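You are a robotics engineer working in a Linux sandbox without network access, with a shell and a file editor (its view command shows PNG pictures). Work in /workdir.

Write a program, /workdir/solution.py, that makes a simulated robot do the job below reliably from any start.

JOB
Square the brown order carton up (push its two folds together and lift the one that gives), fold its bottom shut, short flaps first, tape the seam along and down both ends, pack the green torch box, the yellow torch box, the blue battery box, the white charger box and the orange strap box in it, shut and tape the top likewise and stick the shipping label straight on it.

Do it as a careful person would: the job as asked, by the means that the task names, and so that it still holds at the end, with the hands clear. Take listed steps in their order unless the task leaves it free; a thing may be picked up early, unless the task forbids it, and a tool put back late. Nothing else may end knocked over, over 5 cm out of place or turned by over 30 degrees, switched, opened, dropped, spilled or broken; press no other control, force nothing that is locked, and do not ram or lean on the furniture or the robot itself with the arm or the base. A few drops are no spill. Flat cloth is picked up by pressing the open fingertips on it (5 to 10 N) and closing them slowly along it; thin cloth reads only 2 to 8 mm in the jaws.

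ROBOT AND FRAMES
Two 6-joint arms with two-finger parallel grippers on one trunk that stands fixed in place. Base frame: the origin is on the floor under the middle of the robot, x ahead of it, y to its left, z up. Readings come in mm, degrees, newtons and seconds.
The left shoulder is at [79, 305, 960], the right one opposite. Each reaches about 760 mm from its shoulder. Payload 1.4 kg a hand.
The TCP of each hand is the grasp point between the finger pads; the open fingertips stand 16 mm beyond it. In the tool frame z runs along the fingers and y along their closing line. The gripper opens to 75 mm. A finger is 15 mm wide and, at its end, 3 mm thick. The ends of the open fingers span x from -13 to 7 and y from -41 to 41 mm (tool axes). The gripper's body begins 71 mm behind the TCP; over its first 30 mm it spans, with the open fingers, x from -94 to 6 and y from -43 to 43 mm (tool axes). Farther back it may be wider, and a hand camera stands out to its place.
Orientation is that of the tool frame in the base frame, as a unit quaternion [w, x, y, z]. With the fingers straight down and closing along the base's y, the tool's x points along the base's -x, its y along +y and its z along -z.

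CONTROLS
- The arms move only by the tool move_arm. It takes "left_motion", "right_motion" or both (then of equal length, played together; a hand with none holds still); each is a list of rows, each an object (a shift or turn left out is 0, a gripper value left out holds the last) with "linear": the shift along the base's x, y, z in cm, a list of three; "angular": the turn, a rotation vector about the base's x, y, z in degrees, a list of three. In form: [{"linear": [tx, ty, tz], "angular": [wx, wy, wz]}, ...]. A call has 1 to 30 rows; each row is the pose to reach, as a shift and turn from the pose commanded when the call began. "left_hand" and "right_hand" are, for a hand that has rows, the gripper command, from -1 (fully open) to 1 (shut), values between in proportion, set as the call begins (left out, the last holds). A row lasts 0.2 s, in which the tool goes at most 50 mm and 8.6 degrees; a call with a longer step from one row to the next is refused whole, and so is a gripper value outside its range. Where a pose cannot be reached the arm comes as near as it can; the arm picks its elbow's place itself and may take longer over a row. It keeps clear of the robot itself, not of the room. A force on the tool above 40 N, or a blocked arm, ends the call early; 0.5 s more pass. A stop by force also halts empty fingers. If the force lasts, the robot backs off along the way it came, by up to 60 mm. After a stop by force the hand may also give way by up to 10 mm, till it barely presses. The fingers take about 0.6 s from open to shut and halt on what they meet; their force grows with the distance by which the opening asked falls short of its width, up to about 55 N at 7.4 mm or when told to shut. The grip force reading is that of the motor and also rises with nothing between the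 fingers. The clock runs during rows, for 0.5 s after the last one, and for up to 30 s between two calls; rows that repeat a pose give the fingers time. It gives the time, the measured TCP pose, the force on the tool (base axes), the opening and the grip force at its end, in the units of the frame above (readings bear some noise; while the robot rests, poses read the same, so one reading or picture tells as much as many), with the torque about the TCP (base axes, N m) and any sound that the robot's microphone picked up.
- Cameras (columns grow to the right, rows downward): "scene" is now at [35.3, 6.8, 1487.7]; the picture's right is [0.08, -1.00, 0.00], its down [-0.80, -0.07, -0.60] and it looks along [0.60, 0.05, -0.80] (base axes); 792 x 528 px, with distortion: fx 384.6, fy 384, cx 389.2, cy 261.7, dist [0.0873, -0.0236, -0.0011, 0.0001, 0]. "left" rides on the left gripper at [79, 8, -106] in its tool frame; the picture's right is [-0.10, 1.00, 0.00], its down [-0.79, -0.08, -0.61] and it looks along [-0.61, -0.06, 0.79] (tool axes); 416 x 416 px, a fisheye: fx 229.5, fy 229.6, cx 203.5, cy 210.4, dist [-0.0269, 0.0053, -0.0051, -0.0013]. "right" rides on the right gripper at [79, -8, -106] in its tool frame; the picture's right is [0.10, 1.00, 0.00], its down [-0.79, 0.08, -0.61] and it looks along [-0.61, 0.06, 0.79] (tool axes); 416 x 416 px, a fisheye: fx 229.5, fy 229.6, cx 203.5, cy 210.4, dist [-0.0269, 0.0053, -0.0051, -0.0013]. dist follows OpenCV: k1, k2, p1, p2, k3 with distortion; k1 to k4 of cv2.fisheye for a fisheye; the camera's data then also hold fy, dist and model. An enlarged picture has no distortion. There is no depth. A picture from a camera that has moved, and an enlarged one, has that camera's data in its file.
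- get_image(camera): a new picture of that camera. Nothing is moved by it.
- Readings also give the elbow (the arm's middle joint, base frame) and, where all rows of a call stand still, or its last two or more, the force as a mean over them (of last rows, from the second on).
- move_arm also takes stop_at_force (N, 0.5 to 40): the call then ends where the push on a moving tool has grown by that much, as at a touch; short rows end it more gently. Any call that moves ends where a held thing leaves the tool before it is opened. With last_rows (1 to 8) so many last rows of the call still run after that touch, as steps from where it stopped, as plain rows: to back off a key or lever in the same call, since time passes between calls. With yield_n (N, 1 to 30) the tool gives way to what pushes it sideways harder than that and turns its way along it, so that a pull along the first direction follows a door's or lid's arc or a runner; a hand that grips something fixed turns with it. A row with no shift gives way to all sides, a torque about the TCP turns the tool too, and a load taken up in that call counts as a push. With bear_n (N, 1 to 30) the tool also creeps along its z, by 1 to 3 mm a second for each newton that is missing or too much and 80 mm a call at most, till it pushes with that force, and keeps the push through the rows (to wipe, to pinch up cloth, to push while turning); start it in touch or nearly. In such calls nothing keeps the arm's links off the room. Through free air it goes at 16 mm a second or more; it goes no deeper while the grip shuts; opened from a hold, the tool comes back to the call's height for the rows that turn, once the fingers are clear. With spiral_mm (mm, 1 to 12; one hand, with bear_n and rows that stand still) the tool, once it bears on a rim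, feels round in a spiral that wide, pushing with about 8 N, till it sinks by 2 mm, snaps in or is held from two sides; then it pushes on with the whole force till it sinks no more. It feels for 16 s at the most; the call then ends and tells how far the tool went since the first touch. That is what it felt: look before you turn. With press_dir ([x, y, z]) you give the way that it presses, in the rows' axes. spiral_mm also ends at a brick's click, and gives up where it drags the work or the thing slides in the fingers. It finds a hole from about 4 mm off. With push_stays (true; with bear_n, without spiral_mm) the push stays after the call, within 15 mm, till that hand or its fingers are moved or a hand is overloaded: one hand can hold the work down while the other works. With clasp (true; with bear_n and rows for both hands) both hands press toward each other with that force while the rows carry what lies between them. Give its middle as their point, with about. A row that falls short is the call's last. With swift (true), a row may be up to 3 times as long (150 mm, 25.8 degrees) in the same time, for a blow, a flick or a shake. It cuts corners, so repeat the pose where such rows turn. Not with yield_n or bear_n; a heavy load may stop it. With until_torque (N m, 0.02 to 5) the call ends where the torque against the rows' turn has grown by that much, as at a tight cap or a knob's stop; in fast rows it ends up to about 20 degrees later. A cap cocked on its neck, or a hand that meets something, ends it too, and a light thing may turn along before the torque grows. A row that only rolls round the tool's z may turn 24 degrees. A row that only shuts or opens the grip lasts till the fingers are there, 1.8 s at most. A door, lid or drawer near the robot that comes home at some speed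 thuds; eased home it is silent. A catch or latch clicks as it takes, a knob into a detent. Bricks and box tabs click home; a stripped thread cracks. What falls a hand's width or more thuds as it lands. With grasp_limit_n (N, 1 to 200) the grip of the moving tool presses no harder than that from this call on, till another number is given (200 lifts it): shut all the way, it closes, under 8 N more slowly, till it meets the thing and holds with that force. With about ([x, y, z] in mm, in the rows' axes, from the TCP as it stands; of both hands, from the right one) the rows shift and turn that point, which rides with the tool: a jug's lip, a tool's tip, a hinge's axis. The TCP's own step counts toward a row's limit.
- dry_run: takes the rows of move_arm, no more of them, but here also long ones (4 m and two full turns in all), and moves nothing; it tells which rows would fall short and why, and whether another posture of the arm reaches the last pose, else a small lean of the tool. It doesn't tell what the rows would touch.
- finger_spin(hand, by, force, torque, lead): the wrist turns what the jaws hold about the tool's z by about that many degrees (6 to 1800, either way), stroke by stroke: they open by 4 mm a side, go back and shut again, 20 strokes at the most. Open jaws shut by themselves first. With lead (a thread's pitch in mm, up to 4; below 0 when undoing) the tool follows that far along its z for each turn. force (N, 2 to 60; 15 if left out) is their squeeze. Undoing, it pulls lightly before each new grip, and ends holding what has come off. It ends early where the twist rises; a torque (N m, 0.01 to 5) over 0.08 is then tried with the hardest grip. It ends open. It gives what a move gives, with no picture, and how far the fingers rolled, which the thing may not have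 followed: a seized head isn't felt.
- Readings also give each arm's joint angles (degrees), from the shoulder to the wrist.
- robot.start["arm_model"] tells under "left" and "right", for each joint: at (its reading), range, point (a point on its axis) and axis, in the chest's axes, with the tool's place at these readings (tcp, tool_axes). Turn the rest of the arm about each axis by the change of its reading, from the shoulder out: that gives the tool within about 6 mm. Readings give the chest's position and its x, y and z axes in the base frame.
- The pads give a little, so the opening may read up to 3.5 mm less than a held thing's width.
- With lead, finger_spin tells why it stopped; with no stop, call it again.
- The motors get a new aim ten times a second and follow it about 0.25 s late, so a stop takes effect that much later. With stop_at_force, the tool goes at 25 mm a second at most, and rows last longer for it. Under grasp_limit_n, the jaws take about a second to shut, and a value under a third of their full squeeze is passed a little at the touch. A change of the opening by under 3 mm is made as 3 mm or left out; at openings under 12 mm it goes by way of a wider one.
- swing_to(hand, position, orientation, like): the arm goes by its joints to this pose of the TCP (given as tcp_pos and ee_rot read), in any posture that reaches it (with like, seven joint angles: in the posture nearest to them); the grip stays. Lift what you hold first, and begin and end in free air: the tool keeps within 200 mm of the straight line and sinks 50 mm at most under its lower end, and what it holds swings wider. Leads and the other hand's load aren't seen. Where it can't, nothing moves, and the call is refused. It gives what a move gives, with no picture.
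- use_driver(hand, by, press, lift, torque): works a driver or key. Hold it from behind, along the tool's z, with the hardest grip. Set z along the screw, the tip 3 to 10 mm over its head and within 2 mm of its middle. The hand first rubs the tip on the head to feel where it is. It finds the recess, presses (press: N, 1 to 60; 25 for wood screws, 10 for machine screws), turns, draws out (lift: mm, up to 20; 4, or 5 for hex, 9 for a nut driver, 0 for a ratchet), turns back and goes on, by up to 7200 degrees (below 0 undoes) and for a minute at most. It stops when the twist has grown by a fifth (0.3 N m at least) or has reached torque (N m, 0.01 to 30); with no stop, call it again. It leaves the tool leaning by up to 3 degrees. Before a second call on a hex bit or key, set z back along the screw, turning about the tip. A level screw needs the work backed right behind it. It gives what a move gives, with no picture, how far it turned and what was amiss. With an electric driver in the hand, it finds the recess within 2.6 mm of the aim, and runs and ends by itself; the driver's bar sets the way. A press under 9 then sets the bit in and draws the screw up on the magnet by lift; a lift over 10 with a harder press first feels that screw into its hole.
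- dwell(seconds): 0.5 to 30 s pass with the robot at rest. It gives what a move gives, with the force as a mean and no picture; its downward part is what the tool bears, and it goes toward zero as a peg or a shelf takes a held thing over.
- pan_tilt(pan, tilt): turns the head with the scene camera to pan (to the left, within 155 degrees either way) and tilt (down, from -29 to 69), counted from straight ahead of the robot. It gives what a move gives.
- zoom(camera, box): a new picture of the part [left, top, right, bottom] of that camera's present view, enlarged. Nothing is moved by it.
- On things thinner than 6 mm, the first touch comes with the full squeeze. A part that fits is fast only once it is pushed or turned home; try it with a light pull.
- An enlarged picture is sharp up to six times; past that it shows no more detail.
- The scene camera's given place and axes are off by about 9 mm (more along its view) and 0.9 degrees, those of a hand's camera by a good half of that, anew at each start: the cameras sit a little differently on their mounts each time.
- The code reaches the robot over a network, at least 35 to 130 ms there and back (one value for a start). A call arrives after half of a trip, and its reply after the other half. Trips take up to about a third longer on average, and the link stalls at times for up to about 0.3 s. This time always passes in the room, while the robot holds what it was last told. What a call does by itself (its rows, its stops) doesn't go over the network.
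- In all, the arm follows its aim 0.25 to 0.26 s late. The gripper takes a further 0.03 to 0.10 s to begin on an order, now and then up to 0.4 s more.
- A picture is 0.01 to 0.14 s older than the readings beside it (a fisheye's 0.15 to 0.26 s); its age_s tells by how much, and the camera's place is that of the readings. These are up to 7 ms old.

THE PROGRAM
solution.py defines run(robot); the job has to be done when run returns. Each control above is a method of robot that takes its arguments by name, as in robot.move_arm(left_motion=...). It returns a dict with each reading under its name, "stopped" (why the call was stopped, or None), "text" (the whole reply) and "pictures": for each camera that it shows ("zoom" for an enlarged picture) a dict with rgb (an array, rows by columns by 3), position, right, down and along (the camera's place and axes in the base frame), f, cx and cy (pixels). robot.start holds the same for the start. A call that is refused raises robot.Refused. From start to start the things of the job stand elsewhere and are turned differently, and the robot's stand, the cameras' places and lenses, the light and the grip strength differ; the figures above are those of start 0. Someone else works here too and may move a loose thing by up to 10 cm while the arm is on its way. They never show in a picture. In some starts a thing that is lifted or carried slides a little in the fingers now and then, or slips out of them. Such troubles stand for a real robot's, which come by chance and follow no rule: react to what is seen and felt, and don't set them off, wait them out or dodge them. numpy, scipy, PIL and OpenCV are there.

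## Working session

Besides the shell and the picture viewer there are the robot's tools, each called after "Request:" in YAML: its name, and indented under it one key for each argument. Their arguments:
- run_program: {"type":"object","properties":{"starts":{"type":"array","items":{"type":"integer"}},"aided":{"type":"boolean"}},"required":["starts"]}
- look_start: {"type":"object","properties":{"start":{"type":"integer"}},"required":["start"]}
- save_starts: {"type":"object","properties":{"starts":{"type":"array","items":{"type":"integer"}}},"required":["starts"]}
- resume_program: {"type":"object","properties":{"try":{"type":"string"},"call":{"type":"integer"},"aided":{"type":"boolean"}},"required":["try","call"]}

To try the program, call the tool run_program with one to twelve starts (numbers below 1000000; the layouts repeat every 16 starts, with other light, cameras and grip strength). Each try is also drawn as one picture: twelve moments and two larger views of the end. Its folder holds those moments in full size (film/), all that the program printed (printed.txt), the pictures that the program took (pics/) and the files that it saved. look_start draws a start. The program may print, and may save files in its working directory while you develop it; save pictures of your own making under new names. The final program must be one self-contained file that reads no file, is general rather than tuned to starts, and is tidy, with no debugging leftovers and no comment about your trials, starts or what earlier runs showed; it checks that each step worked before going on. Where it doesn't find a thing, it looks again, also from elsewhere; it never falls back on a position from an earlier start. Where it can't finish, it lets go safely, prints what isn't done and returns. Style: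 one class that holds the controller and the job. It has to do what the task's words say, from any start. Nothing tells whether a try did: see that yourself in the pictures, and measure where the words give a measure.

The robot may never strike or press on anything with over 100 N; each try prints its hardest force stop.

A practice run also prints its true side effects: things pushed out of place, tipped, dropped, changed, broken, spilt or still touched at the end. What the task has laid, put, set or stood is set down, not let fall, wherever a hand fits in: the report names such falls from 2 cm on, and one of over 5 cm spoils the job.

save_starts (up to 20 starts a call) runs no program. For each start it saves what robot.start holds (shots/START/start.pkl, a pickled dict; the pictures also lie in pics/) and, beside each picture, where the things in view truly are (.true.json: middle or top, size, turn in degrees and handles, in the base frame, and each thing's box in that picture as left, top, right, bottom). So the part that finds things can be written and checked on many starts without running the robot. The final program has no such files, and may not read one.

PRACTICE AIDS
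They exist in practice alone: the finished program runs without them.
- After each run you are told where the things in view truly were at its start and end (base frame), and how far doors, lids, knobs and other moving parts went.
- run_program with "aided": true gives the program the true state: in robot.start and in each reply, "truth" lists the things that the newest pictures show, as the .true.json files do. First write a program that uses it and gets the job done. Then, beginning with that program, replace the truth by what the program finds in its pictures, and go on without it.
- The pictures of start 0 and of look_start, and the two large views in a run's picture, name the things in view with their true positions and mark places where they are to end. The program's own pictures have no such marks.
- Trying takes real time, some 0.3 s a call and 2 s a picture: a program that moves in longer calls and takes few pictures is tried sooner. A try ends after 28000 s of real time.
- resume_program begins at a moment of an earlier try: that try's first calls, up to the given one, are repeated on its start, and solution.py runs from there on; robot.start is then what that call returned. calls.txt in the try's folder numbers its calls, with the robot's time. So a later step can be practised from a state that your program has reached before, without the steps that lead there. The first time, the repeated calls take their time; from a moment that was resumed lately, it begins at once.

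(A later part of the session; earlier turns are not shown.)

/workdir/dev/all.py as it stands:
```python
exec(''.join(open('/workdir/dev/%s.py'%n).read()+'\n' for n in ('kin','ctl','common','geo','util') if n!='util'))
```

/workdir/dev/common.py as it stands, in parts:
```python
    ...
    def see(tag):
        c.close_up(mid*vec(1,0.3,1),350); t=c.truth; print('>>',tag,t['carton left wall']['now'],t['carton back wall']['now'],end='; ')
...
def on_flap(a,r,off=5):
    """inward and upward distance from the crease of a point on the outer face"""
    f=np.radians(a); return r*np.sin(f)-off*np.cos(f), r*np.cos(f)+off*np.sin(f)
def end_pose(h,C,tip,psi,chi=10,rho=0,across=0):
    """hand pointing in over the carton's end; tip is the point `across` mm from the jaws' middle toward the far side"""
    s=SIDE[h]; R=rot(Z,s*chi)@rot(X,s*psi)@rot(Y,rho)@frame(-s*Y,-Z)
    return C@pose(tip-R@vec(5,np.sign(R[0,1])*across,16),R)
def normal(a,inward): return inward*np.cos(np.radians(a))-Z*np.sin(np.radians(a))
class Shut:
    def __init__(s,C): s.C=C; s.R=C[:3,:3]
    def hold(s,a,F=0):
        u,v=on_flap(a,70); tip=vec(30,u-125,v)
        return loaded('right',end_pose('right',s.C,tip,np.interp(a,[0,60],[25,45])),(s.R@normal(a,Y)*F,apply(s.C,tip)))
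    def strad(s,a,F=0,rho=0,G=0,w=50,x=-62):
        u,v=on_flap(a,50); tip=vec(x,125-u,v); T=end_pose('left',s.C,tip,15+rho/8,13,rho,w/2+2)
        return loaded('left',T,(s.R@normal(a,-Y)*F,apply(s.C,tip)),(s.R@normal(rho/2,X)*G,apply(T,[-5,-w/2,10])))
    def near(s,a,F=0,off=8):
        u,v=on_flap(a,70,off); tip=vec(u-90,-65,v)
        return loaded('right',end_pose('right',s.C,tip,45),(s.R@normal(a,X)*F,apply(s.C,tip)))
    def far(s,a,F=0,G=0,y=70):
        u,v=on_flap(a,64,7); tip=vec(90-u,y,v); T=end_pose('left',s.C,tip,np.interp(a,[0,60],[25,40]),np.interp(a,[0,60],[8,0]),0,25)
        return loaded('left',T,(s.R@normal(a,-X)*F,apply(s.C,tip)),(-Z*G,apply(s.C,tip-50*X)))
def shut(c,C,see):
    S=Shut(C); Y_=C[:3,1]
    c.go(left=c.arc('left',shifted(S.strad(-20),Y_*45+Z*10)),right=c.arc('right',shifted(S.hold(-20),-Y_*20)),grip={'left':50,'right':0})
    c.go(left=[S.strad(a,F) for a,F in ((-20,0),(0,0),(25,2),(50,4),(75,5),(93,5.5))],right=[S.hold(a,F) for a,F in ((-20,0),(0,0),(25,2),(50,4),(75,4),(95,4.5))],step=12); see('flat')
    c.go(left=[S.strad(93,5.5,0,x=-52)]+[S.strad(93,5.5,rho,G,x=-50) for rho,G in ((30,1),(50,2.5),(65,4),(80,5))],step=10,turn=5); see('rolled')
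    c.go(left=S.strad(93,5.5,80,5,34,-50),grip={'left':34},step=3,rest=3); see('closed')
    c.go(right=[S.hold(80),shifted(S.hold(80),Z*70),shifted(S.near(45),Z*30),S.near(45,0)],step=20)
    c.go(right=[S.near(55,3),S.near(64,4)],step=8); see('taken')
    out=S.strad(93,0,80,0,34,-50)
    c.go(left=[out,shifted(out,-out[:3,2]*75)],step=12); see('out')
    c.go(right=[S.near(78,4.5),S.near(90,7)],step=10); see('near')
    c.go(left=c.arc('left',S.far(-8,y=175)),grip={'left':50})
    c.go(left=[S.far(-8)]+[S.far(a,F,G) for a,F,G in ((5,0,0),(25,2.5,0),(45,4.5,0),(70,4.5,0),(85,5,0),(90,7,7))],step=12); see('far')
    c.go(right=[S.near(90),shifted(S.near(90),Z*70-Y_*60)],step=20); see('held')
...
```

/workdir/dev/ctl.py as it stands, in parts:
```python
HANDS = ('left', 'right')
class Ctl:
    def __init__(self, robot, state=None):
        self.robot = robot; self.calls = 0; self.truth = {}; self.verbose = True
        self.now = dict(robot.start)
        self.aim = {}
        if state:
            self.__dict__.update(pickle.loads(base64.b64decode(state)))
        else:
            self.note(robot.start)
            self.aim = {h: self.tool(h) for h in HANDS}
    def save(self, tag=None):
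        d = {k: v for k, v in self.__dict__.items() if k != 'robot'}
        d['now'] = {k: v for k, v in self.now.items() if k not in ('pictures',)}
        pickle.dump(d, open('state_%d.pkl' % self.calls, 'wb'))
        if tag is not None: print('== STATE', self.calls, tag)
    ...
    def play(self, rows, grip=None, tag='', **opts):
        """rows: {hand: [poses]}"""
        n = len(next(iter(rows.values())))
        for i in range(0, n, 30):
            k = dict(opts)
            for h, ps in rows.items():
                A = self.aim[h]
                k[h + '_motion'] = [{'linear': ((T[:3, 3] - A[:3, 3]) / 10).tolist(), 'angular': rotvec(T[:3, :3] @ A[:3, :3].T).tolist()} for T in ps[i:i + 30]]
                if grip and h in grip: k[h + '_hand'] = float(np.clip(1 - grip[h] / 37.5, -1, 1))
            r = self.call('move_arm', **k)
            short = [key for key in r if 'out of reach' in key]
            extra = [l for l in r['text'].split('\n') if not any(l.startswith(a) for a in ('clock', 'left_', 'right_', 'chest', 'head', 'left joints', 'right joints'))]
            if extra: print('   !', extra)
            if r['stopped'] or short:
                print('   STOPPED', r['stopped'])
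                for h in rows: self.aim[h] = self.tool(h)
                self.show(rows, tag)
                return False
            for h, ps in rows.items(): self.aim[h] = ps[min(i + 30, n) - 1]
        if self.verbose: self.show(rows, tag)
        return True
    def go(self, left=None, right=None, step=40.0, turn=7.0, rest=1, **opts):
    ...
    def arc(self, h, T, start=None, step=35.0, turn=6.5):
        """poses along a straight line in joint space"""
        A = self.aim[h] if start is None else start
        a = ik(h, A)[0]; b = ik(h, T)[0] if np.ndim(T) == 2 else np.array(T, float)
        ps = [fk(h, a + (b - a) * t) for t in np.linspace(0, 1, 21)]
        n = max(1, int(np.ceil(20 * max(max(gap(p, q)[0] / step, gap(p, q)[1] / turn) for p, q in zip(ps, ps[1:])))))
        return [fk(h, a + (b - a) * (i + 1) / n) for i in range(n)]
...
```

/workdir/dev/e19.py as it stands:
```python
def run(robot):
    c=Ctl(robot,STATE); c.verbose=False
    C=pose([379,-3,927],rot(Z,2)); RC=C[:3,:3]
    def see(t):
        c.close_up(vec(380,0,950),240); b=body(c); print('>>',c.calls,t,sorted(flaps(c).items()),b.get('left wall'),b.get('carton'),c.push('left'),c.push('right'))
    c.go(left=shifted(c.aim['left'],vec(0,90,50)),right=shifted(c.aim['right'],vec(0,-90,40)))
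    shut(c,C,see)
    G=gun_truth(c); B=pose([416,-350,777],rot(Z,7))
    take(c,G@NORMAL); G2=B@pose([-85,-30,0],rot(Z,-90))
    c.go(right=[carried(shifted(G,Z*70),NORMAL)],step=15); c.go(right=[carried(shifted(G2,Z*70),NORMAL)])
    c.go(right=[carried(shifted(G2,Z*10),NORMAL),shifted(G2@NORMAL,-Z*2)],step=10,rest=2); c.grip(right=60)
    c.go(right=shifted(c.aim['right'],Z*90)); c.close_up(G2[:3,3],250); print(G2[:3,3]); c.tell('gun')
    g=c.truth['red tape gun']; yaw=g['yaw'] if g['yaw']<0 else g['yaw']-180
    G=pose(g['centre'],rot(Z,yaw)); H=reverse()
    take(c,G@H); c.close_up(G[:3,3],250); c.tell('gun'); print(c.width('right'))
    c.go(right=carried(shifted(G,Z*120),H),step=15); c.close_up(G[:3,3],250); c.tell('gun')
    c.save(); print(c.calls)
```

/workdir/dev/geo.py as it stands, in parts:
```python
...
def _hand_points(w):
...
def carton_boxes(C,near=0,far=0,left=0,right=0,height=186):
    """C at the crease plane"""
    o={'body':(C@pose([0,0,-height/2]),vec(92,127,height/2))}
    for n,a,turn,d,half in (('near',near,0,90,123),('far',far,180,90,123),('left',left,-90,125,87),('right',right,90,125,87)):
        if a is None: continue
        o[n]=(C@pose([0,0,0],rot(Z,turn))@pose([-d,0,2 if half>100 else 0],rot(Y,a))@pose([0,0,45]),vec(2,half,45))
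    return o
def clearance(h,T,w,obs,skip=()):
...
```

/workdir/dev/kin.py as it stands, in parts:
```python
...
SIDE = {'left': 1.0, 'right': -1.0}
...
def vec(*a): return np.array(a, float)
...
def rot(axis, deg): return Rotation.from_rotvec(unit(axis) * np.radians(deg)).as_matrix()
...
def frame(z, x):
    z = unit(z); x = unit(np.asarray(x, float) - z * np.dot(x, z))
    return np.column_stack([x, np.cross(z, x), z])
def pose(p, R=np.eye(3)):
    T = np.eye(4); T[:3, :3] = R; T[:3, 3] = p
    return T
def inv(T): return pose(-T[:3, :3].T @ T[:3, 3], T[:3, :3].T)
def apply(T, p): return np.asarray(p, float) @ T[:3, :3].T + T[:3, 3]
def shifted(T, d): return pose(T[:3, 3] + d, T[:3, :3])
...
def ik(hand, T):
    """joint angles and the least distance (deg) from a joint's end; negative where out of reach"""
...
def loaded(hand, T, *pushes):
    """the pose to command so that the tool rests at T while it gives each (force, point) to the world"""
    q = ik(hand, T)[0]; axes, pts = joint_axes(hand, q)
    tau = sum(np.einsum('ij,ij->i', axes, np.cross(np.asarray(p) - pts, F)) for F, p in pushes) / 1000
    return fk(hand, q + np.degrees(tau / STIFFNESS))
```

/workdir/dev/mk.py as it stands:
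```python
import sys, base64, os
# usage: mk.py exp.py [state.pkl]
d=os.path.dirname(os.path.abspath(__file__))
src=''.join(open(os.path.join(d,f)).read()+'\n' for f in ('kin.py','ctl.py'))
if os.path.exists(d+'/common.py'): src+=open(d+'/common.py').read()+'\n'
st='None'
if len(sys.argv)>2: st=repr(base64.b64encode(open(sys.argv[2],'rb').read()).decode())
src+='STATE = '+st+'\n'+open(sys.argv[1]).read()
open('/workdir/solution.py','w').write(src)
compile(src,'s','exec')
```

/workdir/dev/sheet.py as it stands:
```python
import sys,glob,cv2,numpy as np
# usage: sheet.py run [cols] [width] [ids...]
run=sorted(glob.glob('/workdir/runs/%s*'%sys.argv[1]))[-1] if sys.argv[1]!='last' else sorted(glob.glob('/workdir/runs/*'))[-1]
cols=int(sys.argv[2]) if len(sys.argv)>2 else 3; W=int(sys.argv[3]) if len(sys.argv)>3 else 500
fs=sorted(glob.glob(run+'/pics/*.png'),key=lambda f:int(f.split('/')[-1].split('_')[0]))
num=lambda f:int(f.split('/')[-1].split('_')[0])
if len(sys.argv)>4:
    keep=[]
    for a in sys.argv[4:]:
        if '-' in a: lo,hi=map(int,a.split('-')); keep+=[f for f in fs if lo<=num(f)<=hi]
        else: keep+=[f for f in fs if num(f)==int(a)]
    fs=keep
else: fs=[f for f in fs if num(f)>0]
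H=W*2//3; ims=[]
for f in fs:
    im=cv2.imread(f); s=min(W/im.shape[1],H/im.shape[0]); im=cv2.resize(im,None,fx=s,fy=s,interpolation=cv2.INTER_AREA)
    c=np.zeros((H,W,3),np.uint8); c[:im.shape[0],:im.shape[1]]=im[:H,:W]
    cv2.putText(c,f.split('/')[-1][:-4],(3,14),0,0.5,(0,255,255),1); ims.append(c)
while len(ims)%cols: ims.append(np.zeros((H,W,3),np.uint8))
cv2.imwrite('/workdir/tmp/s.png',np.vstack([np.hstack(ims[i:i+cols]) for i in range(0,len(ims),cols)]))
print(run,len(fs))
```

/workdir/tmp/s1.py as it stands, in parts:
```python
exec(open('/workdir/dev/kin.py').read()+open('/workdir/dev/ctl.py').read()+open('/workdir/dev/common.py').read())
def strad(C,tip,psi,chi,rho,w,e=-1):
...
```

```bash
cd /workdir && head -32 runs/045_start9/printed.txt | cut -c1-260; python3 dev/sheet.py last 4 400
```

```text
>> 71 flat [('back', -1.5), ('front', -0.9), ('left', 94.5), ('right', 92.6)] ([375.0, 124.0, 879.0], 87.9) None [ 1.3 -4.6 -6.4] [ 0.7  0.6 -4.5]
>> 73 rolled [('back', -1.4), ('front', 33.7), ('left', 100.5), ('right', 94.9)] ([394.0, 123.0, 883.0], 88.6) None [ 2.   0.8 -6.5] [-1.   0.7 -3.8]
>> 75 closed [('back', -1.4), ('front', 38.7), ('left', 97.3), ('right', 95.7)] ([387.0, 121.0, 887.0], 89.4) None [ 3.4  1.9 -8.7] [-2.   0.9 -3.6]
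>> 78 taken [('back', -1.3), ('front', 40.0), ('left', 97.2), ('right', 84.1)] ([390.0, 122.0, 886.0], 87.8) None [ 1.3  3.9 -7.6] [ 2.5  1.4 -5. ]
   ! ['stopped in row 7 (left hand): the held thing left the tool; the commanded pose is now the measured one']
   STOPPED stopped in row 7 (left hand): the held thing left the tool; the commanded pose is now the measured one
#79  l p [330.8  97.3 977.7] e [0. 0. 0.] F [-0.6 -0.4  0.8] P [ 0.1 -0.1 -0.1] w 31.9 q [ 10  -5 138  -1  34  36]
>> 80 out [('front', 31.8), ('left', 92.3), ('right', 82.8)] ([376.0, 149.0, 896.0], 88.1) None [ 0.1 -0.1 -0.1] [ 2.2  1.  -5.1]
>> 82 near [('front', 26.4), ('left', 88.5), ('right', 80.6)] ([376.0, 149.0, 896.0], 87.8) None [-0.5  0.4 -1.7] [ 2.1  1.5 -6.3]
>> 85 far [('front', -2.9), ('left', 67.1), ('right', 73.7)] ([422.0, 85.0, 899.0], 92.8) None [  3.4  -7.5 -24.1] [ 3.8  2.3 -7.3]
>> 87 held [('front', -3.1), ('left', 67.1), ('right', 73.6)] ([423.0, 84.0, 899.0], 92.9) None [  3.1  -6.9 -23.6] [ 1.2  0.5 -3.6]
   ! ['stops so far: 1, the hardest at 40 N', 'stopped in row 9 (right hand): the force on the tool passed its limit at 40 N (the readings are from after the stop); the commanded pose is now the measured one']
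   STOPPED stopped in row 9 (right hand): the force on the tool passed its limit at 40 N (the readings are from after the stop); the commanded pose is now the measured one
#88  r p [ 376.6 -203.5  943. ] e [0. 0. 0.] F [-1.   0.3 -0.3] P [ 0.  -0.1  0.1] w 59.5 q [  8   1 115  41  65 -28]
   ! ['stops so far: 1, the hardest at 40 N']
   ! ['stops so far: 1, the hardest at 40 N']
   ! ['stops so far: 2, the hardest at 40 N', 'stopped in row 1 (right hand): the force on the tool passed its limit at 40 N (the readings are from after the stop); the commanded pose is now the measured one']
   STOPPED stopped in row 1 (right hand): the force on the tool passed its limit at 40 N (the readings are from after the stop); the commanded pose is now the measured one
#91  r p [ 411.4 -283.9  817.3] e [0. 0. 0.] F [ 0.3 -0.1  0.9] P [ 0.3  0.1 -0.5] w 0.0 q [  1  12 138  -4  88   4]
   ! ['stops so far: 2, the hardest at 40 N']
   ! ['stops so far: 2, the hardest at 40 N']
   ! ['stops so far: 2, the hardest at 40 N']
   ! ['stops so far: 2, the hardest at 40 N']
   ! ['stops so far: 2, the hardest at 40 N']
[ 335.3 -390.1  777. ]
     T red tape gun {'centre': [424.0, -268.0, 777.0], 'size': [307.0, 125.0, 58.0], 'yaw': 6.0, 'tilt': 0, 'foot_top_z': [748.0, 806.0], 'handles': [[333.0, -295.0, 777.0]]}
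   margin right -19.28714521923044
   ! ['right hand out of reach, approached as far as the arm can: row 11 (row 11: joint 4 at its end (1 is at the shoulder); short by 4.0 mm and 2.0 degrees)', 'stops so far: 2, the hardest at 40 N']
   STOPPED None
#98  r p [ 446.5 -280.4  869.9] e [0. 0. 0.] F [-3.6  0.3  0.4] P [-0.  -0.1 -0.1] w 60.2 q [ 2 56 52 87 94 22]
   margin right -14.452923540561017
   ! ['right hand out of reach, approached as far as the arm can: row 2 (row 2: joint 4 at its end (1 is at the shoulder); short by 19.0 mm and 7.0 degrees)', 'stops so far: 2, the hardest at 40 N']
/workdir/runs/045_start9 12
```

View /workdir/tmp/s.png

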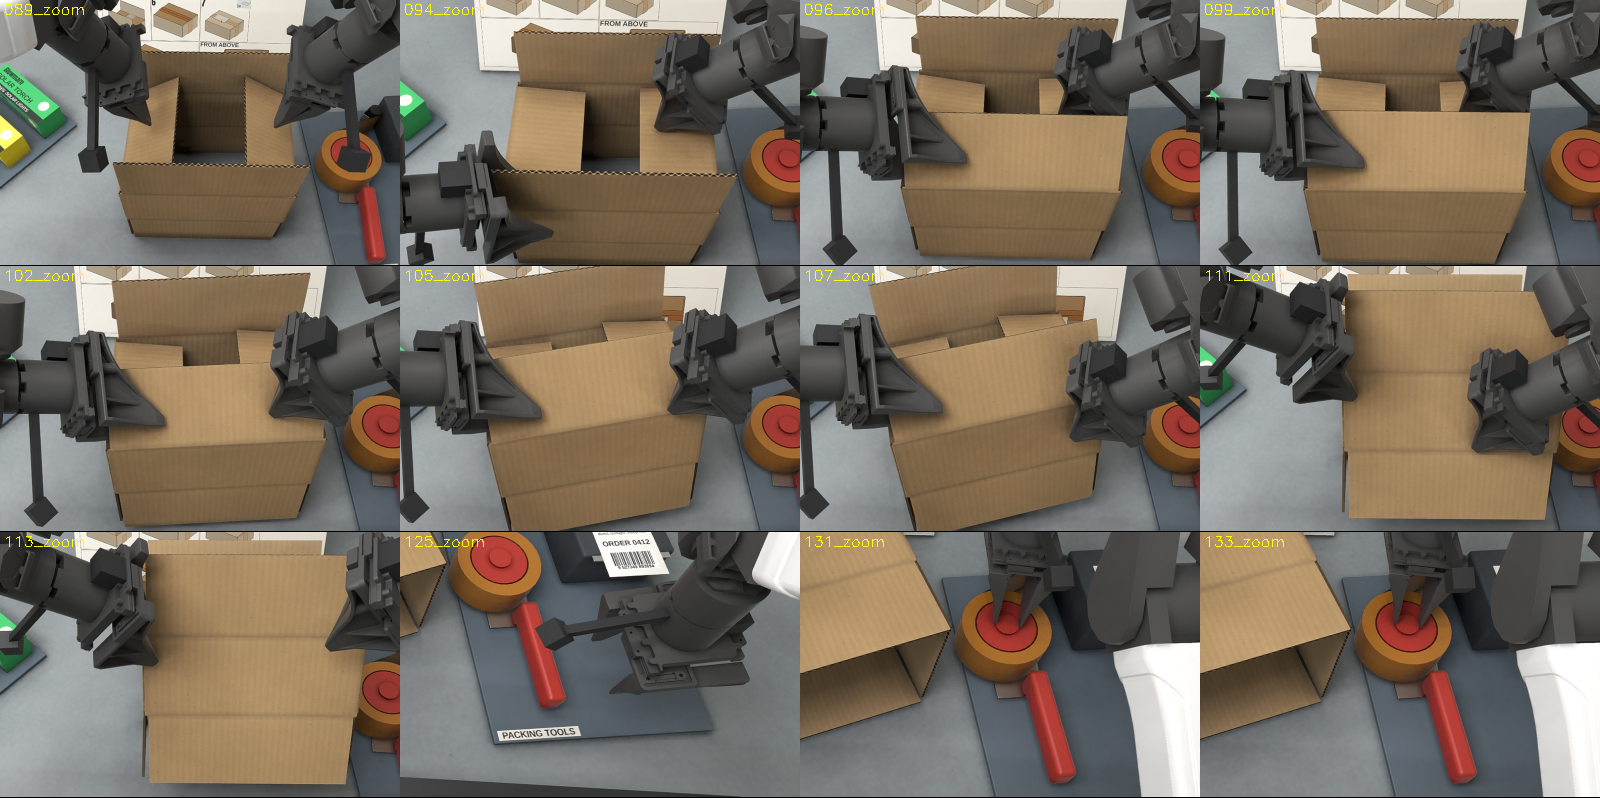

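```bash
cd /workdir && cat > tmp/s4.py <<'E'
exec(open('/workdir/dev/all.py').read())
C=pose([380,10,927])
def rng(T,w):
    P=apply(inv(C)@T,_hand_points(w)[0]); Pl=_hand_points(w)[0]; L=_hand_points(w)[1]
    ok=(np.abs(P[:,1])<124); u=P[:,0]+90; v=P[:,2]-2; r=np.hypot(u,v); a=np.degrees(np.arctan2(u,v)); ok&=(r<91)
    up=(T[:3,1]@(-X+Z)*Pl[:,1])>0; fing=np.isin(L,['tip','finger'])
    m=np.degrees(2/np.maximum(r,5))
    f=lambda k,fn,sg,d: round(fn((a+sg*m)[k])) if k.any() else d
    low=P[(np.abs(P[:,1])<127)&(np.abs(P[:,0])<92)]; i=low[:,2].argmin()
    return f(ok&up&fing,np.max,1,None),f(ok&~up&fing,np.min,-1,None),'rail' if (ok&~fing).any() else '',low[i].round()
for w,psi,chi,rho,d in ((50,25,13,80,40),(34,25,13,80,40),(55,17,6,0,30),(55,17,6,30,40),(55,17,6,50,48),(55,17,6,80,48),(55,17,6,90,48),(55,17,6,100,48),(55,20,6,90,48),(55,20,6,90,55),(50,20,6,90,55),(45,20,6,90,55)):
    T=end_pose('left',C,vec(d-90,75,3),psi,chi,rho,w/2+2); print((w,psi,chi,rho,d),rng(T,w),ik('left',T)[0].round())
E
python3 tmp/s4.py
```

```text
(50, 25, 13, 80, 40) (46, 42, '', array([-52.,  75.,   2.])) [ 12.  -0. 135.   3.  35.  38.]
(34, 25, 13, 80, 40) (56, 42, '', array([-52.,  75.,   2.])) [ 11.   1. 136.   2.  34.  37.]
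(55, 17, 6, 0, 30) (-18, 14, '', array([-62.,  75.,   1.])) [ 15. -14. 151.  -7.  27. -37.]
(55, 17, 6, 30, 40) (11, 42, '', array([-50.,  76.,   1.])) [ 13.  -6. 142.  -3.  25. -10.]
(55, 17, 6, 50, 48) (29, 57, '', array([-43.,  76.,   1.])) [ 11.   0. 136.  -0.  24.   7.]
(55, 17, 6, 80, 48) (45, 64, '', array([-44.,  75.,   2.])) [  9.   7. 132.   1.  23.  32.]
(55, 17, 6, 90, 48) (94, 119, '', array([-40.,  93., -54.])) [  5.  19. 134.  -6.  20.  34.]
(55, 17, 6, 100, 48) (95, 126, '', array([-44.,  93., -55.])) [  5.  19. 136.  -8.  20.  44.]
(55, 20, 6, 90, 48) (94, 120, '', array([-40.,  96., -53.])) [  5.  17. 133.   1.  23.  31.]
(55, 20, 6, 90, 55) (93, 118, '', array([-33.,  96., -53.])) [  5.  19. 131.   2.  23.  30.]
(50, 20, 6, 90, 55) (93, 115, '', array([-27.,  95., -49.])) [  6.  18. 131.   2.  23.  31.]
(45, 20, 6, 90, 55) (93, 111, '', array([-33.,  92., -44.])) [  6.  18. 131.   3.  23.  31.]
```

```bash
cd /workdir && python3 - <<'E'
s=open('dev/common.py').read()
i=s.index('def end_pose'); j=s.index('NORMAL=')
new='''def end_pose(h,C,tip,psi,chi=10,rho=0,across=0):
    """hand pointing in over the carton's end; tip is the point `across` mm from the jaws' middle toward the far side"""
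    s=SIDE[h]; R=rot(Z,s*chi)@rot(X,s*psi)@rot(Y,rho)@frame(-s*Y,-Z)
    return C@pose(tip-R@vec(5,s*across,16),R)
def normal(a,inward): return inward*np.cos(np.radians(a))-Z*np.sin(np.radians(a))
class Shut:
    def __init__(s,C): s.C=C; s.R=C[:3,:3]
    def hold(s,a,F=0):
        u,v=on_flap(a,70); tip=vec(25,u-125,v)
        return loaded('right',end_pose('right',s.C,tip,np.interp(a,[0,60],[25,45])),(s.R@normal(a,Y)*F,apply(s.C,tip)))
    def strad(s,a,F=0,rho=0,G=0,x=-60):
        u,v=on_flap(a,48); tip=vec(x,125-u,v); T=end_pose('left',s.C,tip,15+rho/40,6,rho,29.5)
        return loaded('left',T,(s.R@normal(a,-Y)*F,apply(s.C,tip)),(s.R@normal(rho/2,X)*G,apply(T,[-5,-27,10])))
    def far(s,a,F=0,y=-70):
        u,v=on_flap(a,70,8); tip=vec(90-u,y,v)
        return loaded('right',end_pose('right',s.C,tip,np.interp(a,[0,60],[30,45]),0),(s.R@normal(a,-X)*F,apply(s.C,tip)))
    def near(s,a,F=0,G=0,y=70):
        u,v=on_flap(a,63,7); tip=vec(u-90,y,v); T=end_pose('left',s.C,tip,np.interp(a,[0,60],[25,40]),np.interp(a,[0,60],[6,0]),0,-27.5)
        return loaded('left',T,(s.R@normal(a,X)*F,apply(s.C,tip)),(-Z*G,apply(s.C,tip+55*X)))
def shut(c,C,see):
    S=Shut(C); Y_=C[:3,1]
    c.go(left=c.arc('left',shifted(S.strad(-20),Y_*45+Z*10)),right=c.arc('right',shifted(S.hold(-20),-Y_*20)),grip={'left':55,'right':0})
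    c.go(left=[S.strad(a,F) for a,F in ((-20,0),(0,0),(25,2),(50,4),(75,5),(93,5.5))],right=[S.hold(a,F) for a,F in ((-20,0),(0,0),(25,2),(50,4),(75,4),(95,4.5))],step=12); see('flat')
    c.go(left=[S.strad(93,5.5,rho,G,x) for rho,G,x in ((15,0,-50),(30,1,-44),(50,3,-42),(65,4,-42),(80,4.5,-42))],step=10,turn=5); see('rolled')
    c.go(right=[S.hold(80),shifted(S.hold(80),Z*60-Y_*110),S.far(-18,y=-165),S.far(-18)],step=25)
    c.go(right=[S.far(a,F) for a,F in ((0,0),(25,2.5),(45,4.3),(70,4.3),(90,7))],step=12); see('far')
    out=S.strad(93,0,70,0,-42)
    c.go(left=[out,shifted(out,-out[:3,2]*85)],step=12); see('out')
    c.go(left=c.arc('left',S.near(-3,y=165)))
    c.go(left=[S.near(-3)]+[S.near(a,F,G) for a,F,G in ((15,1,0),(30,2.5,0),(45,4.5,0),(70,4.5,0),(85,5,0),(90,7,7))],step=12); see('near')
    c.go(right=[S.far(90),shifted(S.far(90),Z*70-Y_*60)],step=20); see('held')
'''
open('dev/common.py','w').write(s[:i]+new+s[j:])
s=open('dev/ctl.py').read()
s=s.replace("if extra: print('   !', extra)","extra=[l for l in extra if not l.startswith('stops so far')]\n            if extra: print('   !', extra)")
s=s.replace("print('   STOPPED', r['stopped'])\n","if self.strict: self.save(); raise SystemExit('stopped at call %d'%self.calls)\n").replace("class Ctl:\n","class Ctl:\n    strict=True\n")
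open('dev/ctl.py','w').write(s)
E
cat > tmp/s3.py <<'E'
exec(open('/workdir/dev/all.py').read())
for xc,zc in ((380,927),(450,927),(450,837)):
    C=pose([xc,10,zc]); S=Shut(C); print(xc,zc)
    def chk(tag,h,T,w,*a): print('  ',tag,'%3.0f'%ik(h,T)[1],clearance(h,T,w,carton_boxes(C,*a,height=zc-740))[:4] if xc==380 else '',end='\n' if xc==380 else '')
    for a in (-20,92): chk('L%d'%a,'left',S.strad(a),55,0,0,max(a,0),0)
    for a in (-18,0,45,90): chk('F%d'%a,'right',S.far(a),0,45,max(a,0),90,90)
    for a in (45,90): chk('Lf%d'%a,'left',S.strad(92,rho=80,x=-42),55,None,a,None,None)
    for a in (-3,15,45,90): chk('N%d'%a,'left',S.near(a),55,max(a,15),90,90,90)
E
python3 tmp/s3.py; python3 dev/mk.py dev/e19.py runs/040_start9/state_67.pkl
```

```text
380 927
   L-20  13 [(16, 'tip', 'left'), (28, 'tip', 'near'), (46, 'tip', 'body'), (148, 'tip', 'far')]
   L92  22 [(1, 'tip', 'body'), (1, 'tip', 'left'), (17, 'rail', 'near'), (129, 'camera', 'table')]
   F-18  30 [(8, 'finger', 'far'), (67, 'tip', 'body'), (67, 'tip', 'right'), (112, 'rail', 'near')]
   F0  31 [(-2, 'finger', 'far'), (67, 'tip', 'right'), (68, 'tip', 'body'), (96, 'rail', 'near')]
   F45  33 [(1, 'tip', 'far'), (52, 'tip', 'right'), (54, 'tip', 'body'), (56, 'rail', 'near')]
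   F90  44 [(3, 'tip', 'far'), (5, 'tip', 'right'), (7, 'tip', 'body'), (9, 'rail', 'near')]
   Lf45  20 [(2, 'tip', 'body'), (23, 'finger', 'far'), (189, 'tip', 'table')]
   Lf90  20 [(2, 'tip', 'body'), (11, 'finger', 'far'), (189, 'tip', 'table')]
   N-3  32 [(14, 'finger', 'near'), (59, 'tip', 'left'), (61, 'tip', 'body'), (71, 'tip', 'far')]
   N15  34 [(4, 'tip', 'near'), (59, 'tip', 'left'), (61, 'tip', 'body'), (61, 'tip', 'far')]
   N45  39 [(2, 'tip', 'near'), (44, 'tip', 'far'), (46, 'tip', 'left'), (48, 'tip', 'body')]
   N90  42 [(1, 'tip', 'far'), (1, 'tip', 'near'), (3, 'tip', 'left'), (5, 'tip', 'body')]
450 927
   L-20  13    L92  20    F-18   0    F0   2    F45  21    F90  34    Lf45  19    Lf90  19    N-3  29    N15  32    N45  38    N90  39 450 837
   L-20  13    L92  20    F-18  13    F0  27    F45  41    F90  46    Lf45  19    Lf90  19    N-3  29    N15  32    N45  38    N90  41 
```

Request:
resume_program:
  try: "040_start9"
  call: 67
  aided: true

```text
start 9: the program crashed; ended at 159 s after 23 calls; force stops 1, the hardest at 42 N; side effects: od gun is still touched; od carton front bottom is still touched; picture: runs/046_start9/film.png
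truly, at the start (base frame, mm): brown order carton middle [399.0, 126.0, 742.0], turned -87.0 degrees; green torch box middle [551.0, 375.0, 776.0], turned -128.0 degrees; brown order carton inside top [357.0, 124.0, 833.0], turned -87.0 degrees; yellow torch box middle [480.0, 431.0, 776.0], turned -128.0 degrees; blue battery box middle [450.0, 521.0, 759.0], turned -128.0 degrees; white charger box middle [385.0, 440.0, 765.0], turned -128.0 degrees; orange strap box middle [363.0, 524.0, 760.0], turned -128.0 degrees; shipping label middle [488.0, -412.0, 823.0], turned -83.0 degrees; brown order carton back bottom flap middle [314.0, -58.0, 752.0], turned to 0.0 degrees (shut 90.0, open 0.0); brown order carton front bottom flap middle [305.0, 122.0, 742.0], turned to 0.0 degrees (shut 90.0, open 0.0); brown order carton back wall middle [407.0, -54.0, 752.0], turned to 178.0 degrees (shut 90.0, open 0.0); brown order carton left bottom flap middle [308.0, 157.0, 749.0], turned to 0.0 degrees (shut 90.0, open 0.0); order board middle [457.0, 449.0, 744.0], turned -128.0 degrees; brown order carton left wall middle [397.0, 161.0, 749.0], turned to 2.0 degrees (shut 90.0, open 0.0); brown order carton back top flap middle [501.0, -49.0, 752.0], turned to 0.0 degrees (shut 90.0, open 0.0); brown order carton left top flap middle [487.0, 165.0, 749.0], turned to 0.0 degrees (shut 90.0, open 0.0)
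truly, at the end (base frame, mm): brown order carton middle [330.0, 27.0, 879.0], turned -109.0 degrees; green torch box middle [551.0, 375.0, 776.0], turned -128.0 degrees; brown order carton inside top [417.0, -3.0, 921.0], turned -109.0 degrees; yellow torch box middle [480.0, 431.0, 776.0], turned -128.0 degrees; blue battery box middle [450.0, 521.0, 759.0], turned -128.0 degrees; white charger box middle [385.0, 440.0, 765.0], turned -128.0 degrees; orange strap box middle [363.0, 524.0, 760.0], turned -128.0 degrees; shipping label middle [489.0, -413.0, 823.0], turned -83.0 degrees; brown order carton front bottom flap middle [373.0, 12.0, 935.0], turned to 79.8 degrees (shut 90.0, open 0.0); brown order carton left bottom flap middle [446.0, 76.0, 924.0], turned to 89.0 degrees (shut 90.0, open 0.0); red tape gun middle [440.0, -238.0, 878.0], turned -39.0 degrees; brown order carton right wall middle [376.0, -120.0, 879.0], turned to 92.0 degrees (shut 90.0, open 0.0); brown order carton left wall middle [460.0, 120.0, 879.0], turned to 92.0 degrees (shut 90.0, open 0.0); brown order carton right top flap middle [376.0, -120.0, 789.0], turned to -0.1 degrees (shut 90.0, open 0.0); brown order carton back bottom flap middle [472.0, -15.0, 955.0], turned to 52.4 degrees (shut 90.0, open 0.0); brown order carton right bottom flap middle [390.0, -76.0, 924.0], turned to 89.5 degrees (shut 90.0, open 0.0)
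truly, parts that move: brown order carton back bottom flap turns from 90 (shut) to 0 (open) degrees: 0 at the start, -1.5 to 89.7 on the way, 52.4 at the end; brown order carton front bottom flap turns from 90 (shut) to 0 (open) degrees: 0 at the start, -0.9 to 90.3 on the way, 79.8 at the end; brown order carton back wall turns from 90 (shut) to 0 (open) degrees: 178 at the start, 88 to 178 on the way, 88 at the end; brown order carton left bottom flap turns from 90 (shut) to 0 (open) degrees: 0 at the start, 0 to 94.4 on the way, 89 at the end; brown order carton left wall turns from 90 (shut) to 0 (open) degrees: 2 at the start, 2 to 92 on the way, 92 at the end; brown order carton back top flap turns from 90 (shut) to 0 (open) degrees: 0 at the start, 0 to 0 on the way, 0 at the end; brown order carton left top flap turns from 90 (shut) to 0 (open) degrees: 0 at the start, 0 to 0 on the way, -0 at the end; brown order carton right bottom flap turns from 90 (shut) to 0 (open) degrees: 57.8 at the start, 57.8 to 93.2 on the way, 89.5 at the end
>> 71 flat [('back', -1.5), ('front', -0.9), ('left', 94.0), ('right', 93.2)] ([375.0, 124.0, 879.0], 87.9) None [ 0.4 -3.7 -5.8] [ 0.8  0.8 -4.5]
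>> 73 rolled [('back', -1.3), ('front', 31.5), ('left', 93.6), ('right', 92.9)] ([412.0, 125.0, 878.0], 91.7) None [ 1.   0.9 -6. ] [ 0.1  0.7 -4.1]
   margin right -2.546441695371584
>> 76 far [('back', 87.6), ('front', 35.9), ('left', 94.4), ('right', 89.6)] ([407.0, 124.0, 879.0], 90.5) None [ 2.2 -1.2 -6. ] [-1.   0.1 -5.6]
>> 78 out [('back', 88.8), ('front', 18.0), ('left', 89.6), ('right', 89.7)] ([399.0, 137.0, 879.0], 87.9) None [ 0.2 -0.9 -0.2] [ 0.2 -0.2 -5.6]
>> 81 near [('back', 89.7), ('front', 90.2), ('left', 90.0), ('right', 90.0)] ([459.0, 120.0, 879.0], 92.0) None [ -0.3  -1.  -12.8] [-1.   0.2 -5.1]
>> 83 held [('back', 52.8), ('front', 90.3), ('left', 90.0), ('right', 90.0)] ([459.0, 120.0, 879.0], 92.0) None [ -0.3  -1.  -12.8] [ 0.2  0.2 -0.4]
   ! ['stopped in row 10 (right hand): the force on the tool passed its limit at 42 N (the readings are from after the stop); the commanded pose is now the measured one']
stopped at call 90
```

```bash
cd /workdir && python3 - <<'E'
s=open('dev/common.py').read()
i=s.index('class Shut'); j=s.index('NORMAL=')
new='''class Shut:
    def __init__(s,C): s.C=C; s.R=C[:3,:3]
    def hold(s,a,F=0):
        u,v=on_flap(a,55); tip=vec(25,u-125,v)
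        return loaded('right',end_pose('right',s.C,tip,np.interp(a,[0,60],[25,45])),(s.R@normal(a,Y)*F,apply(s.C,tip)))
    def strad(s,a,F=0,rho=0,G=0):
        u,v=on_flap(a,47); tip=vec(np.interp(a,[0,75],[-58,-42]),125-u,v); T=end_pose('left',s.C,tip,15+rho/40,6,rho,29.5); n=s.R@normal(rho/2,X)*G
        return loaded('left',T,(s.R@normal(a,-Y)*F-n*vec(1,1,0),apply(s.C,tip)),(n,apply(T,[-5,-27,10])))
    def far(s,a,F=0):
        u,v=on_flap(a,72,8); tip=vec(90-u,np.interp(a,[30,80],[-75,-55]),v)
        return loaded('right',end_pose('right',s.C,tip,np.interp(a,[0,60],[25,45]),np.interp(a,[0,60],[10,0])),(s.R@normal(a,-X)*F,apply(s.C,tip)))
    def near(s,a,F=0,G=0,y=60):
        u,v=on_flap(a,np.interp(a,[20,80],[76,63]),7); tip=vec(u-90,y,v); T=end_pose('left',s.C,tip,np.interp(a,[0,60],[35,40]),0,0,-27.5)
        return loaded('left',T,(s.R@normal(a+15,X)*F,apply(s.C,tip)),(-Z*G,apply(s.C,tip+55*X)))
def standing(c,z):
    t=c.truth['carton']; R=rot(Z,t['yaw']%180-90); p=vec(*t['centre'][:2],z)+R[:,0]*91.5
    if t['call']!=c.calls: print('STALE')
    return pose(p,R)
def shut(c,z,see):
    see('begin'); S=Shut(standing(c,z)); Y_=S.R[:,1]
    c.go(left=c.arc('left',shifted(S.strad(-20),Y_*45+Z*10)),right=c.arc('right',shifted(S.hold(-20),-Y_*20)),grip={'left':55,'right':0})
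    c.go(left=[S.strad(a,F) for a,F in ((-20,0),(0,0),(25,2),(50,4),(75,5),(94,6))],right=[S.hold(a,F) for a,F in ((-20,0),(0,0),(25,2),(50,4),(75,5),(97,5.5))],step=12); see('flat')
    c.go(left=[S.strad(94,6,rho,G) for rho,G in ((30,1),(50,3),(65,4),(80,4.5))],step=10,turn=5); see('rolled')
    S0=S; S=Shut(standing(c,z))
    c.go(right=[S0.hold(80),shifted(S0.hold(80),Z*60-Y_*100),shifted(S.far(-20),-Y_*85),S.far(-20)],step=25)
    c.go(right=[S.far(a,F) for a,F in ((0,0),(25,2.5),(45,4.3),(70,4.3),(90,13))],step=12); see('far')
    out=S0.strad(85,0,70,0)
    c.go(left=[out,shifted(out,-out[:3,2]*85)],step=12); see('out')
    S1=S; S=Shut(standing(c,z))
    c.go(left=c.arc('left',S.near(-3,y=165)))
    c.go(left=[S.near(-3)]+[S.near(a,F,G) for a,F,G in ((15,0,0),(30,1.5,0),(45,3,0),(70,4.5,0),(85,5,0),(90,7,7))],step=12); see('near')
    c.go(right=[S1.far(90),shifted(S1.far(90),Z*70-Y_*60)],step=20); see('held')
'''
open('dev/common.py','w').write(s[:i]+new+s[j:])
s=open('dev/e19.py').read()
s=s.replace("shut(c,C,see)","shut(c,927,see); c.save('shut')").replace("b.get('carton')","b.get(''),c.truth['carton']['yaw']").replace("Z*70","Z*115").replace("vec(380,0,950),240","vec(380,0,930),260")
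open('dev/e19.py','w').write(s)
E
python3 dev/mk.py dev/e19.py runs/040_start9/state_67.pkl
```

```text
(no output)
```

Request:
resume_program:
  try: "040_start9"
  call: 67
  aided: true

```text
start 9: the program ran to its end; ended at 180 s after 34 calls; force stops 0; side effects: od gun is still touched; od carton left bottom is still touched; od carton front bottom is still touched; picture: runs/047_start9/film.png
truly, at the start (base frame, mm): brown order carton middle [399.0, 126.0, 742.0], turned -87.0 degrees; green torch box middle [551.0, 375.0, 776.0], turned -128.0 degrees; brown order carton inside top [357.0, 124.0, 833.0], turned -87.0 degrees; yellow torch box middle [480.0, 431.0, 776.0], turned -128.0 degrees; blue battery box middle [450.0, 521.0, 759.0], turned -128.0 degrees; white charger box middle [385.0, 440.0, 765.0], turned -128.0 degrees; orange strap box middle [363.0, 524.0, 760.0], turned -128.0 degrees; shipping label middle [488.0, -412.0, 823.0], turned -83.0 degrees; brown order carton back bottom flap middle [314.0, -58.0, 752.0], turned to 0.0 degrees (shut 90.0, open 0.0); brown order carton front bottom flap middle [305.0, 122.0, 742.0], turned to 0.0 degrees (shut 90.0, open 0.0); brown order carton back wall middle [407.0, -54.0, 752.0], turned to 178.0 degrees (shut 90.0, open 0.0); brown order carton left bottom flap middle [308.0, 157.0, 749.0], turned to 0.0 degrees (shut 90.0, open 0.0); order board middle [457.0, 449.0, 744.0], turned -128.0 degrees; brown order carton left wall middle [397.0, 161.0, 749.0], turned to 2.0 degrees (shut 90.0, open 0.0); brown order carton back top flap middle [501.0, -49.0, 752.0], turned to 0.0 degrees (shut 90.0, open 0.0); brown order carton left top flap middle [487.0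, 165.0, 749.0], turned to 0.0 degrees (shut 90.0, open 0.0)
truly, at the end (base frame, mm): brown order carton middle [263.0, 2.0, 877.0], turned -95.0 degrees; green torch box middle [551.0, 375.0, 776.0], turned -128.0 degrees; brown order carton inside top [354.0, -6.0, 920.0], turned -95.0 degrees; yellow torch box middle [480.0, 431.0, 776.0], turned -128.0 degrees; blue battery box middle [450.0, 521.0, 759.0], turned -128.0 degrees; white charger box middle [385.0, 440.0, 765.0], turned -128.0 degrees; orange strap box middle [363.0, 524.0, 760.0], turned -128.0 degrees; shipping label middle [488.0, -412.0, 823.0], turned -83.0 degrees; brown order carton left bottom flap middle [360.0, 73.0, 917.0], turned to 96.3 degrees (shut 90.0, open 0.0); brown order carton left wall middle [366.0, 118.0, 878.0], turned to 88.4 degrees (shut 90.0, open 0.0); red tape gun middle [331.0, -392.0, 898.0], turned -85.0 degrees; brown order carton front bottom flap middle [308.0, -2.0, 925.0], turned to 90.3 degrees (shut 90.0, open 0.0); brown order carton back bottom flap middle [432.0, -17.0, 971.0], turned to 16.8 degrees (shut 90.0, open 0.0); brown order carton back wall middle [446.0, -19.0, 879.0], turned to 91.6 degrees (shut 90.0, open 0.0); brown order carton left top flap middle [367.0, 118.0, 788.0], turned to -0.0 degrees (shut 90.0, open 0.0); brown order carton right bottom flap middle [348.0, -89.0, 922.0], turned to 90.0 degrees (shut 90.0, open 0.0)
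truly, parts that move: brown order carton back bottom flap turns from 90 (shut) to 0 (open) degrees: 0 at the start, -1.5 to 36.8 on the way, 16.8 at the end; brown order carton front bottom flap turns from 90 (shut) to 0 (open) degrees: 0 at the start, -0.9 to 90.3 on the way, 90.3 at the end; brown order carton back wall turns from 90 (shut) to 0 (open) degrees: 178 at the start, 90.1 to 178 on the way, 91.6 at the end; brown order carton left bottom flap turns from 90 (shut) to 0 (open) degrees: 0 at the start, 0 to 96.9 on the way, 96.3 at the end; brown order carton left wall turns from 90 (shut) to 0 (open) degrees: 2 at the start, 2 to 89.9 on the way, 88.4 at the end; brown order carton back top flap turns from 90 (shut) to 0 (open) degrees: 0 at the start, 0 to 1.8 on the way, 1.2 at the end; brown order carton left top flap turns from 90 (shut) to 0 (open) degrees: 0 at the start, 0 to 0 on the way, -0 at the end; brown order carton right bottom flap turns from 90 (shut) to 0 (open) degrees: 57.8 at the start, 57.8 to 96.5 on the way, 90 at the end
>> 69 begin [('back', -1.5), ('front', -0.9), ('left', 56.6), ('right', 57.8)] ([375.0, 124.0, 879.0], 87.9) ([287.0, -3.0, 879.0], None) -88.0 [-0.3 -0.2  0.5] [-0.1  0.5 -0.6]
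>> 72 flat [('back', -1.5), ('front', -0.9), ('left', 95.8), ('right', 96.5)] ([375.0, 124.0, 879.0], 87.9) ([288.0, -3.0, 879.0], None) -88.0 [ 0.1 -2.  -5.6] [ 0.5  0.3 -4.8]
>> 74 rolled [('back', -1.4), ('front', 36.4), ('left', 93.1), ('right', 96.1)] ([392.0, 125.0, 878.0], 88.5) ([301.0, -1.0, 879.0], None) -89.0 [ 1.2  1.1 -6.8] [-0.4  0.1 -3.9]
>> 77 far [('back', 36.8), ('front', 39.9), ('left', 93.3), ('right', 86.5)] ([386.0, 125.0, 879.0], 89.8) ([291.0, 0.0, 879.0], None) -91.0 [ 2.4  0.  -7. ] [ -4.4   1.8 -13.5]
>> 79 out [('back', 35.1), ('front', 20.4), ('left', 85.9), ('right', 86.2)] ([378.0, 125.0, 879.0], 89.8) ([284.0, 0.0, 879.0], None) -91.0 [ 0.4 -1.3 -0.2] [ -3.2   2.5 -14.6]
>> 82 near [('back', 34.4), ('front', 82.4), ('left', 90.2), ('right', 89.3)] ([375.0, 125.0, 879.0], 89.9) ([280.0, 0.0, 878.0], None) -91.0 [  1.1  -0.4 -14.4] [ -2.7   2.7 -15.1]
>> 84 held [('back', 17.6), ('front', 90.0), ('left', 96.9), ('right', 89.7)] ([364.0, 117.0, 878.0], 87.9) ([262.0, 2.0, 876.0], None) -95.0 [  1.3  -0.1 -12.8] [-0.3  0.  -0.1]
== STATE 84 shut
[ 335.3 -390.1  777. ]
     T red tape gun {'centre': [334.0, -392.0, 777.0], 'size': [307.0, 125.0, 58.0], 'yaw': -84.0, 'tilt': 0, 'foot_top_z': [748.0, 806.0], 'handles': [[306.0, -301.0, 777.0]]}
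     T red tape gun {'centre': [333.0, -392.0, 777.0], 'size': [307.0, 125.0, 58.0], 'yaw': -85.0, 'tilt': 0, 'foot_top_z': [748.0, 806.0], 'handles': [[306.0, -301.0, 777.0]]}
21.8
     T red tape gun {'centre': [331.0, -392.0, 898.0], 'size': [307.0, 125.0, 58.0], 'yaw': -85.0, 'tilt': 0, 'foot_top_z': [868.0, 927.0], 'handles': [[305.0, -300.0, 898.0]]}
101
```

```bash
cd /workdir
python3 - <<'E'
s=open('/workdir/tmp/s4.py').read()
s=s[:s.index('for w,psi')]+'''
for w,psi,chi,rho in ((55,17,6,80),(55,17,6,100),(40,17,6,90),(40,17,3,100),(36,17,0,100),(30,17,0,100),(36,15,-5,100),(36,17,0,110)):
  print((w,psi,chi,rho),end=' ')
  for d,z in ((35,3),(48,3),(48,-4),(60,3)):
    T=end_pose('left',C,vec(d-90,78,z),psi,chi,rho,w/2+2); print(rng(T,w)[:2],end=' ')
  print(rng(T,w)[3],ik('left',T)[0].round())
'''
exec(s)
E
```

```text
(55, 17, 6, 80) (41, 56) (45, 65) (50, 74) (50, 71) [-32.  78.   2.] [  8.  10. 128.   3.  22.  31.]
(55, 17, 6, 100) (53, 56) (55, 65) (59, 74) (53, 70) [  7. 125.  -0.] [  7.  14. 127.   3.  21.  48.]
(40, 17, 6, 90) (56, 56) (59, 65) (63, 74) (62, 70) [-32.  78.   2.] [  7.  13. 128.   2.  21.  38.]
(40, 17, 3, 100) (62, 58) (63, 66) (68, 74) (65, 71) [  6. 127.  -0.] [  7.  17. 123.  11.  19.  40.]
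(36, 17, 0, 100) (65, 60) (66, 67) (71, 75) (68, 72) [ 14. 125.  -1.] [  7.  20. 119.  20.  18.  32.]
(30, 17, 0, 100) (68, 60) (70, 67) (74, 75) (71, 72) [ 14. 125.  -1.] [  7.  20. 119.  20.  18.  32.]
(36, 15, -5, 100) (65, 64) (66, 71) (71, 78) (68, 74) [ 22. 125.  -4.] [  7.  26. 110.  36.  15.  18.]
(36, 17, 0, 110) (70, 60) (70, 67) (75, 75) (70, 72) [  8. 123.  -7.] [  6.  22. 119.  20.  18.  41.]
```

```bash
cd /workdir && python3 - <<'E'
s=open('dev/common.py').read()
s=s.replace("tip=vec(np.interp(a,[0,75],[-58,-42]),125-u,v); T=end_pose('left',s.C,tip,15+rho/40,6,rho,29.5)","tip=vec(np.interp(a,[0,75],[-62,-48])+min(rho,40)/8,125-u,v); T=end_pose('left',s.C,tip,15+rho/30,6-rho/25,rho,26)")
s=s.replace("apply(T,[-5,-27,10])","apply(T,[-5,-24,10])").replace("grip={'left':55,'right':0}","grip={'left':48,'right':0}")
s=s.replace("S.strad(94,6,rho,G) for rho,G in ((30,1),(50,3),(65,4),(80,4.5))]","S.strad(96,6,rho,G) for rho,G in ((30,1),(50,3),(65,4),(80,4.5),(100,4.5))]")
s=s.replace("out=S0.strad(85,0,70,0)","out=S0.strad(85,0,80,0)").replace("0,0,-27.5)","0,0,-24)").replace("tip+55*X","tip+48*X").replace("[76,63]","[76,66]")
open('dev/common.py','w').write(s)
E
python3 dev/mk.py dev/e19.py runs/040_start9/state_67.pkl
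```

```text
(no output)
```

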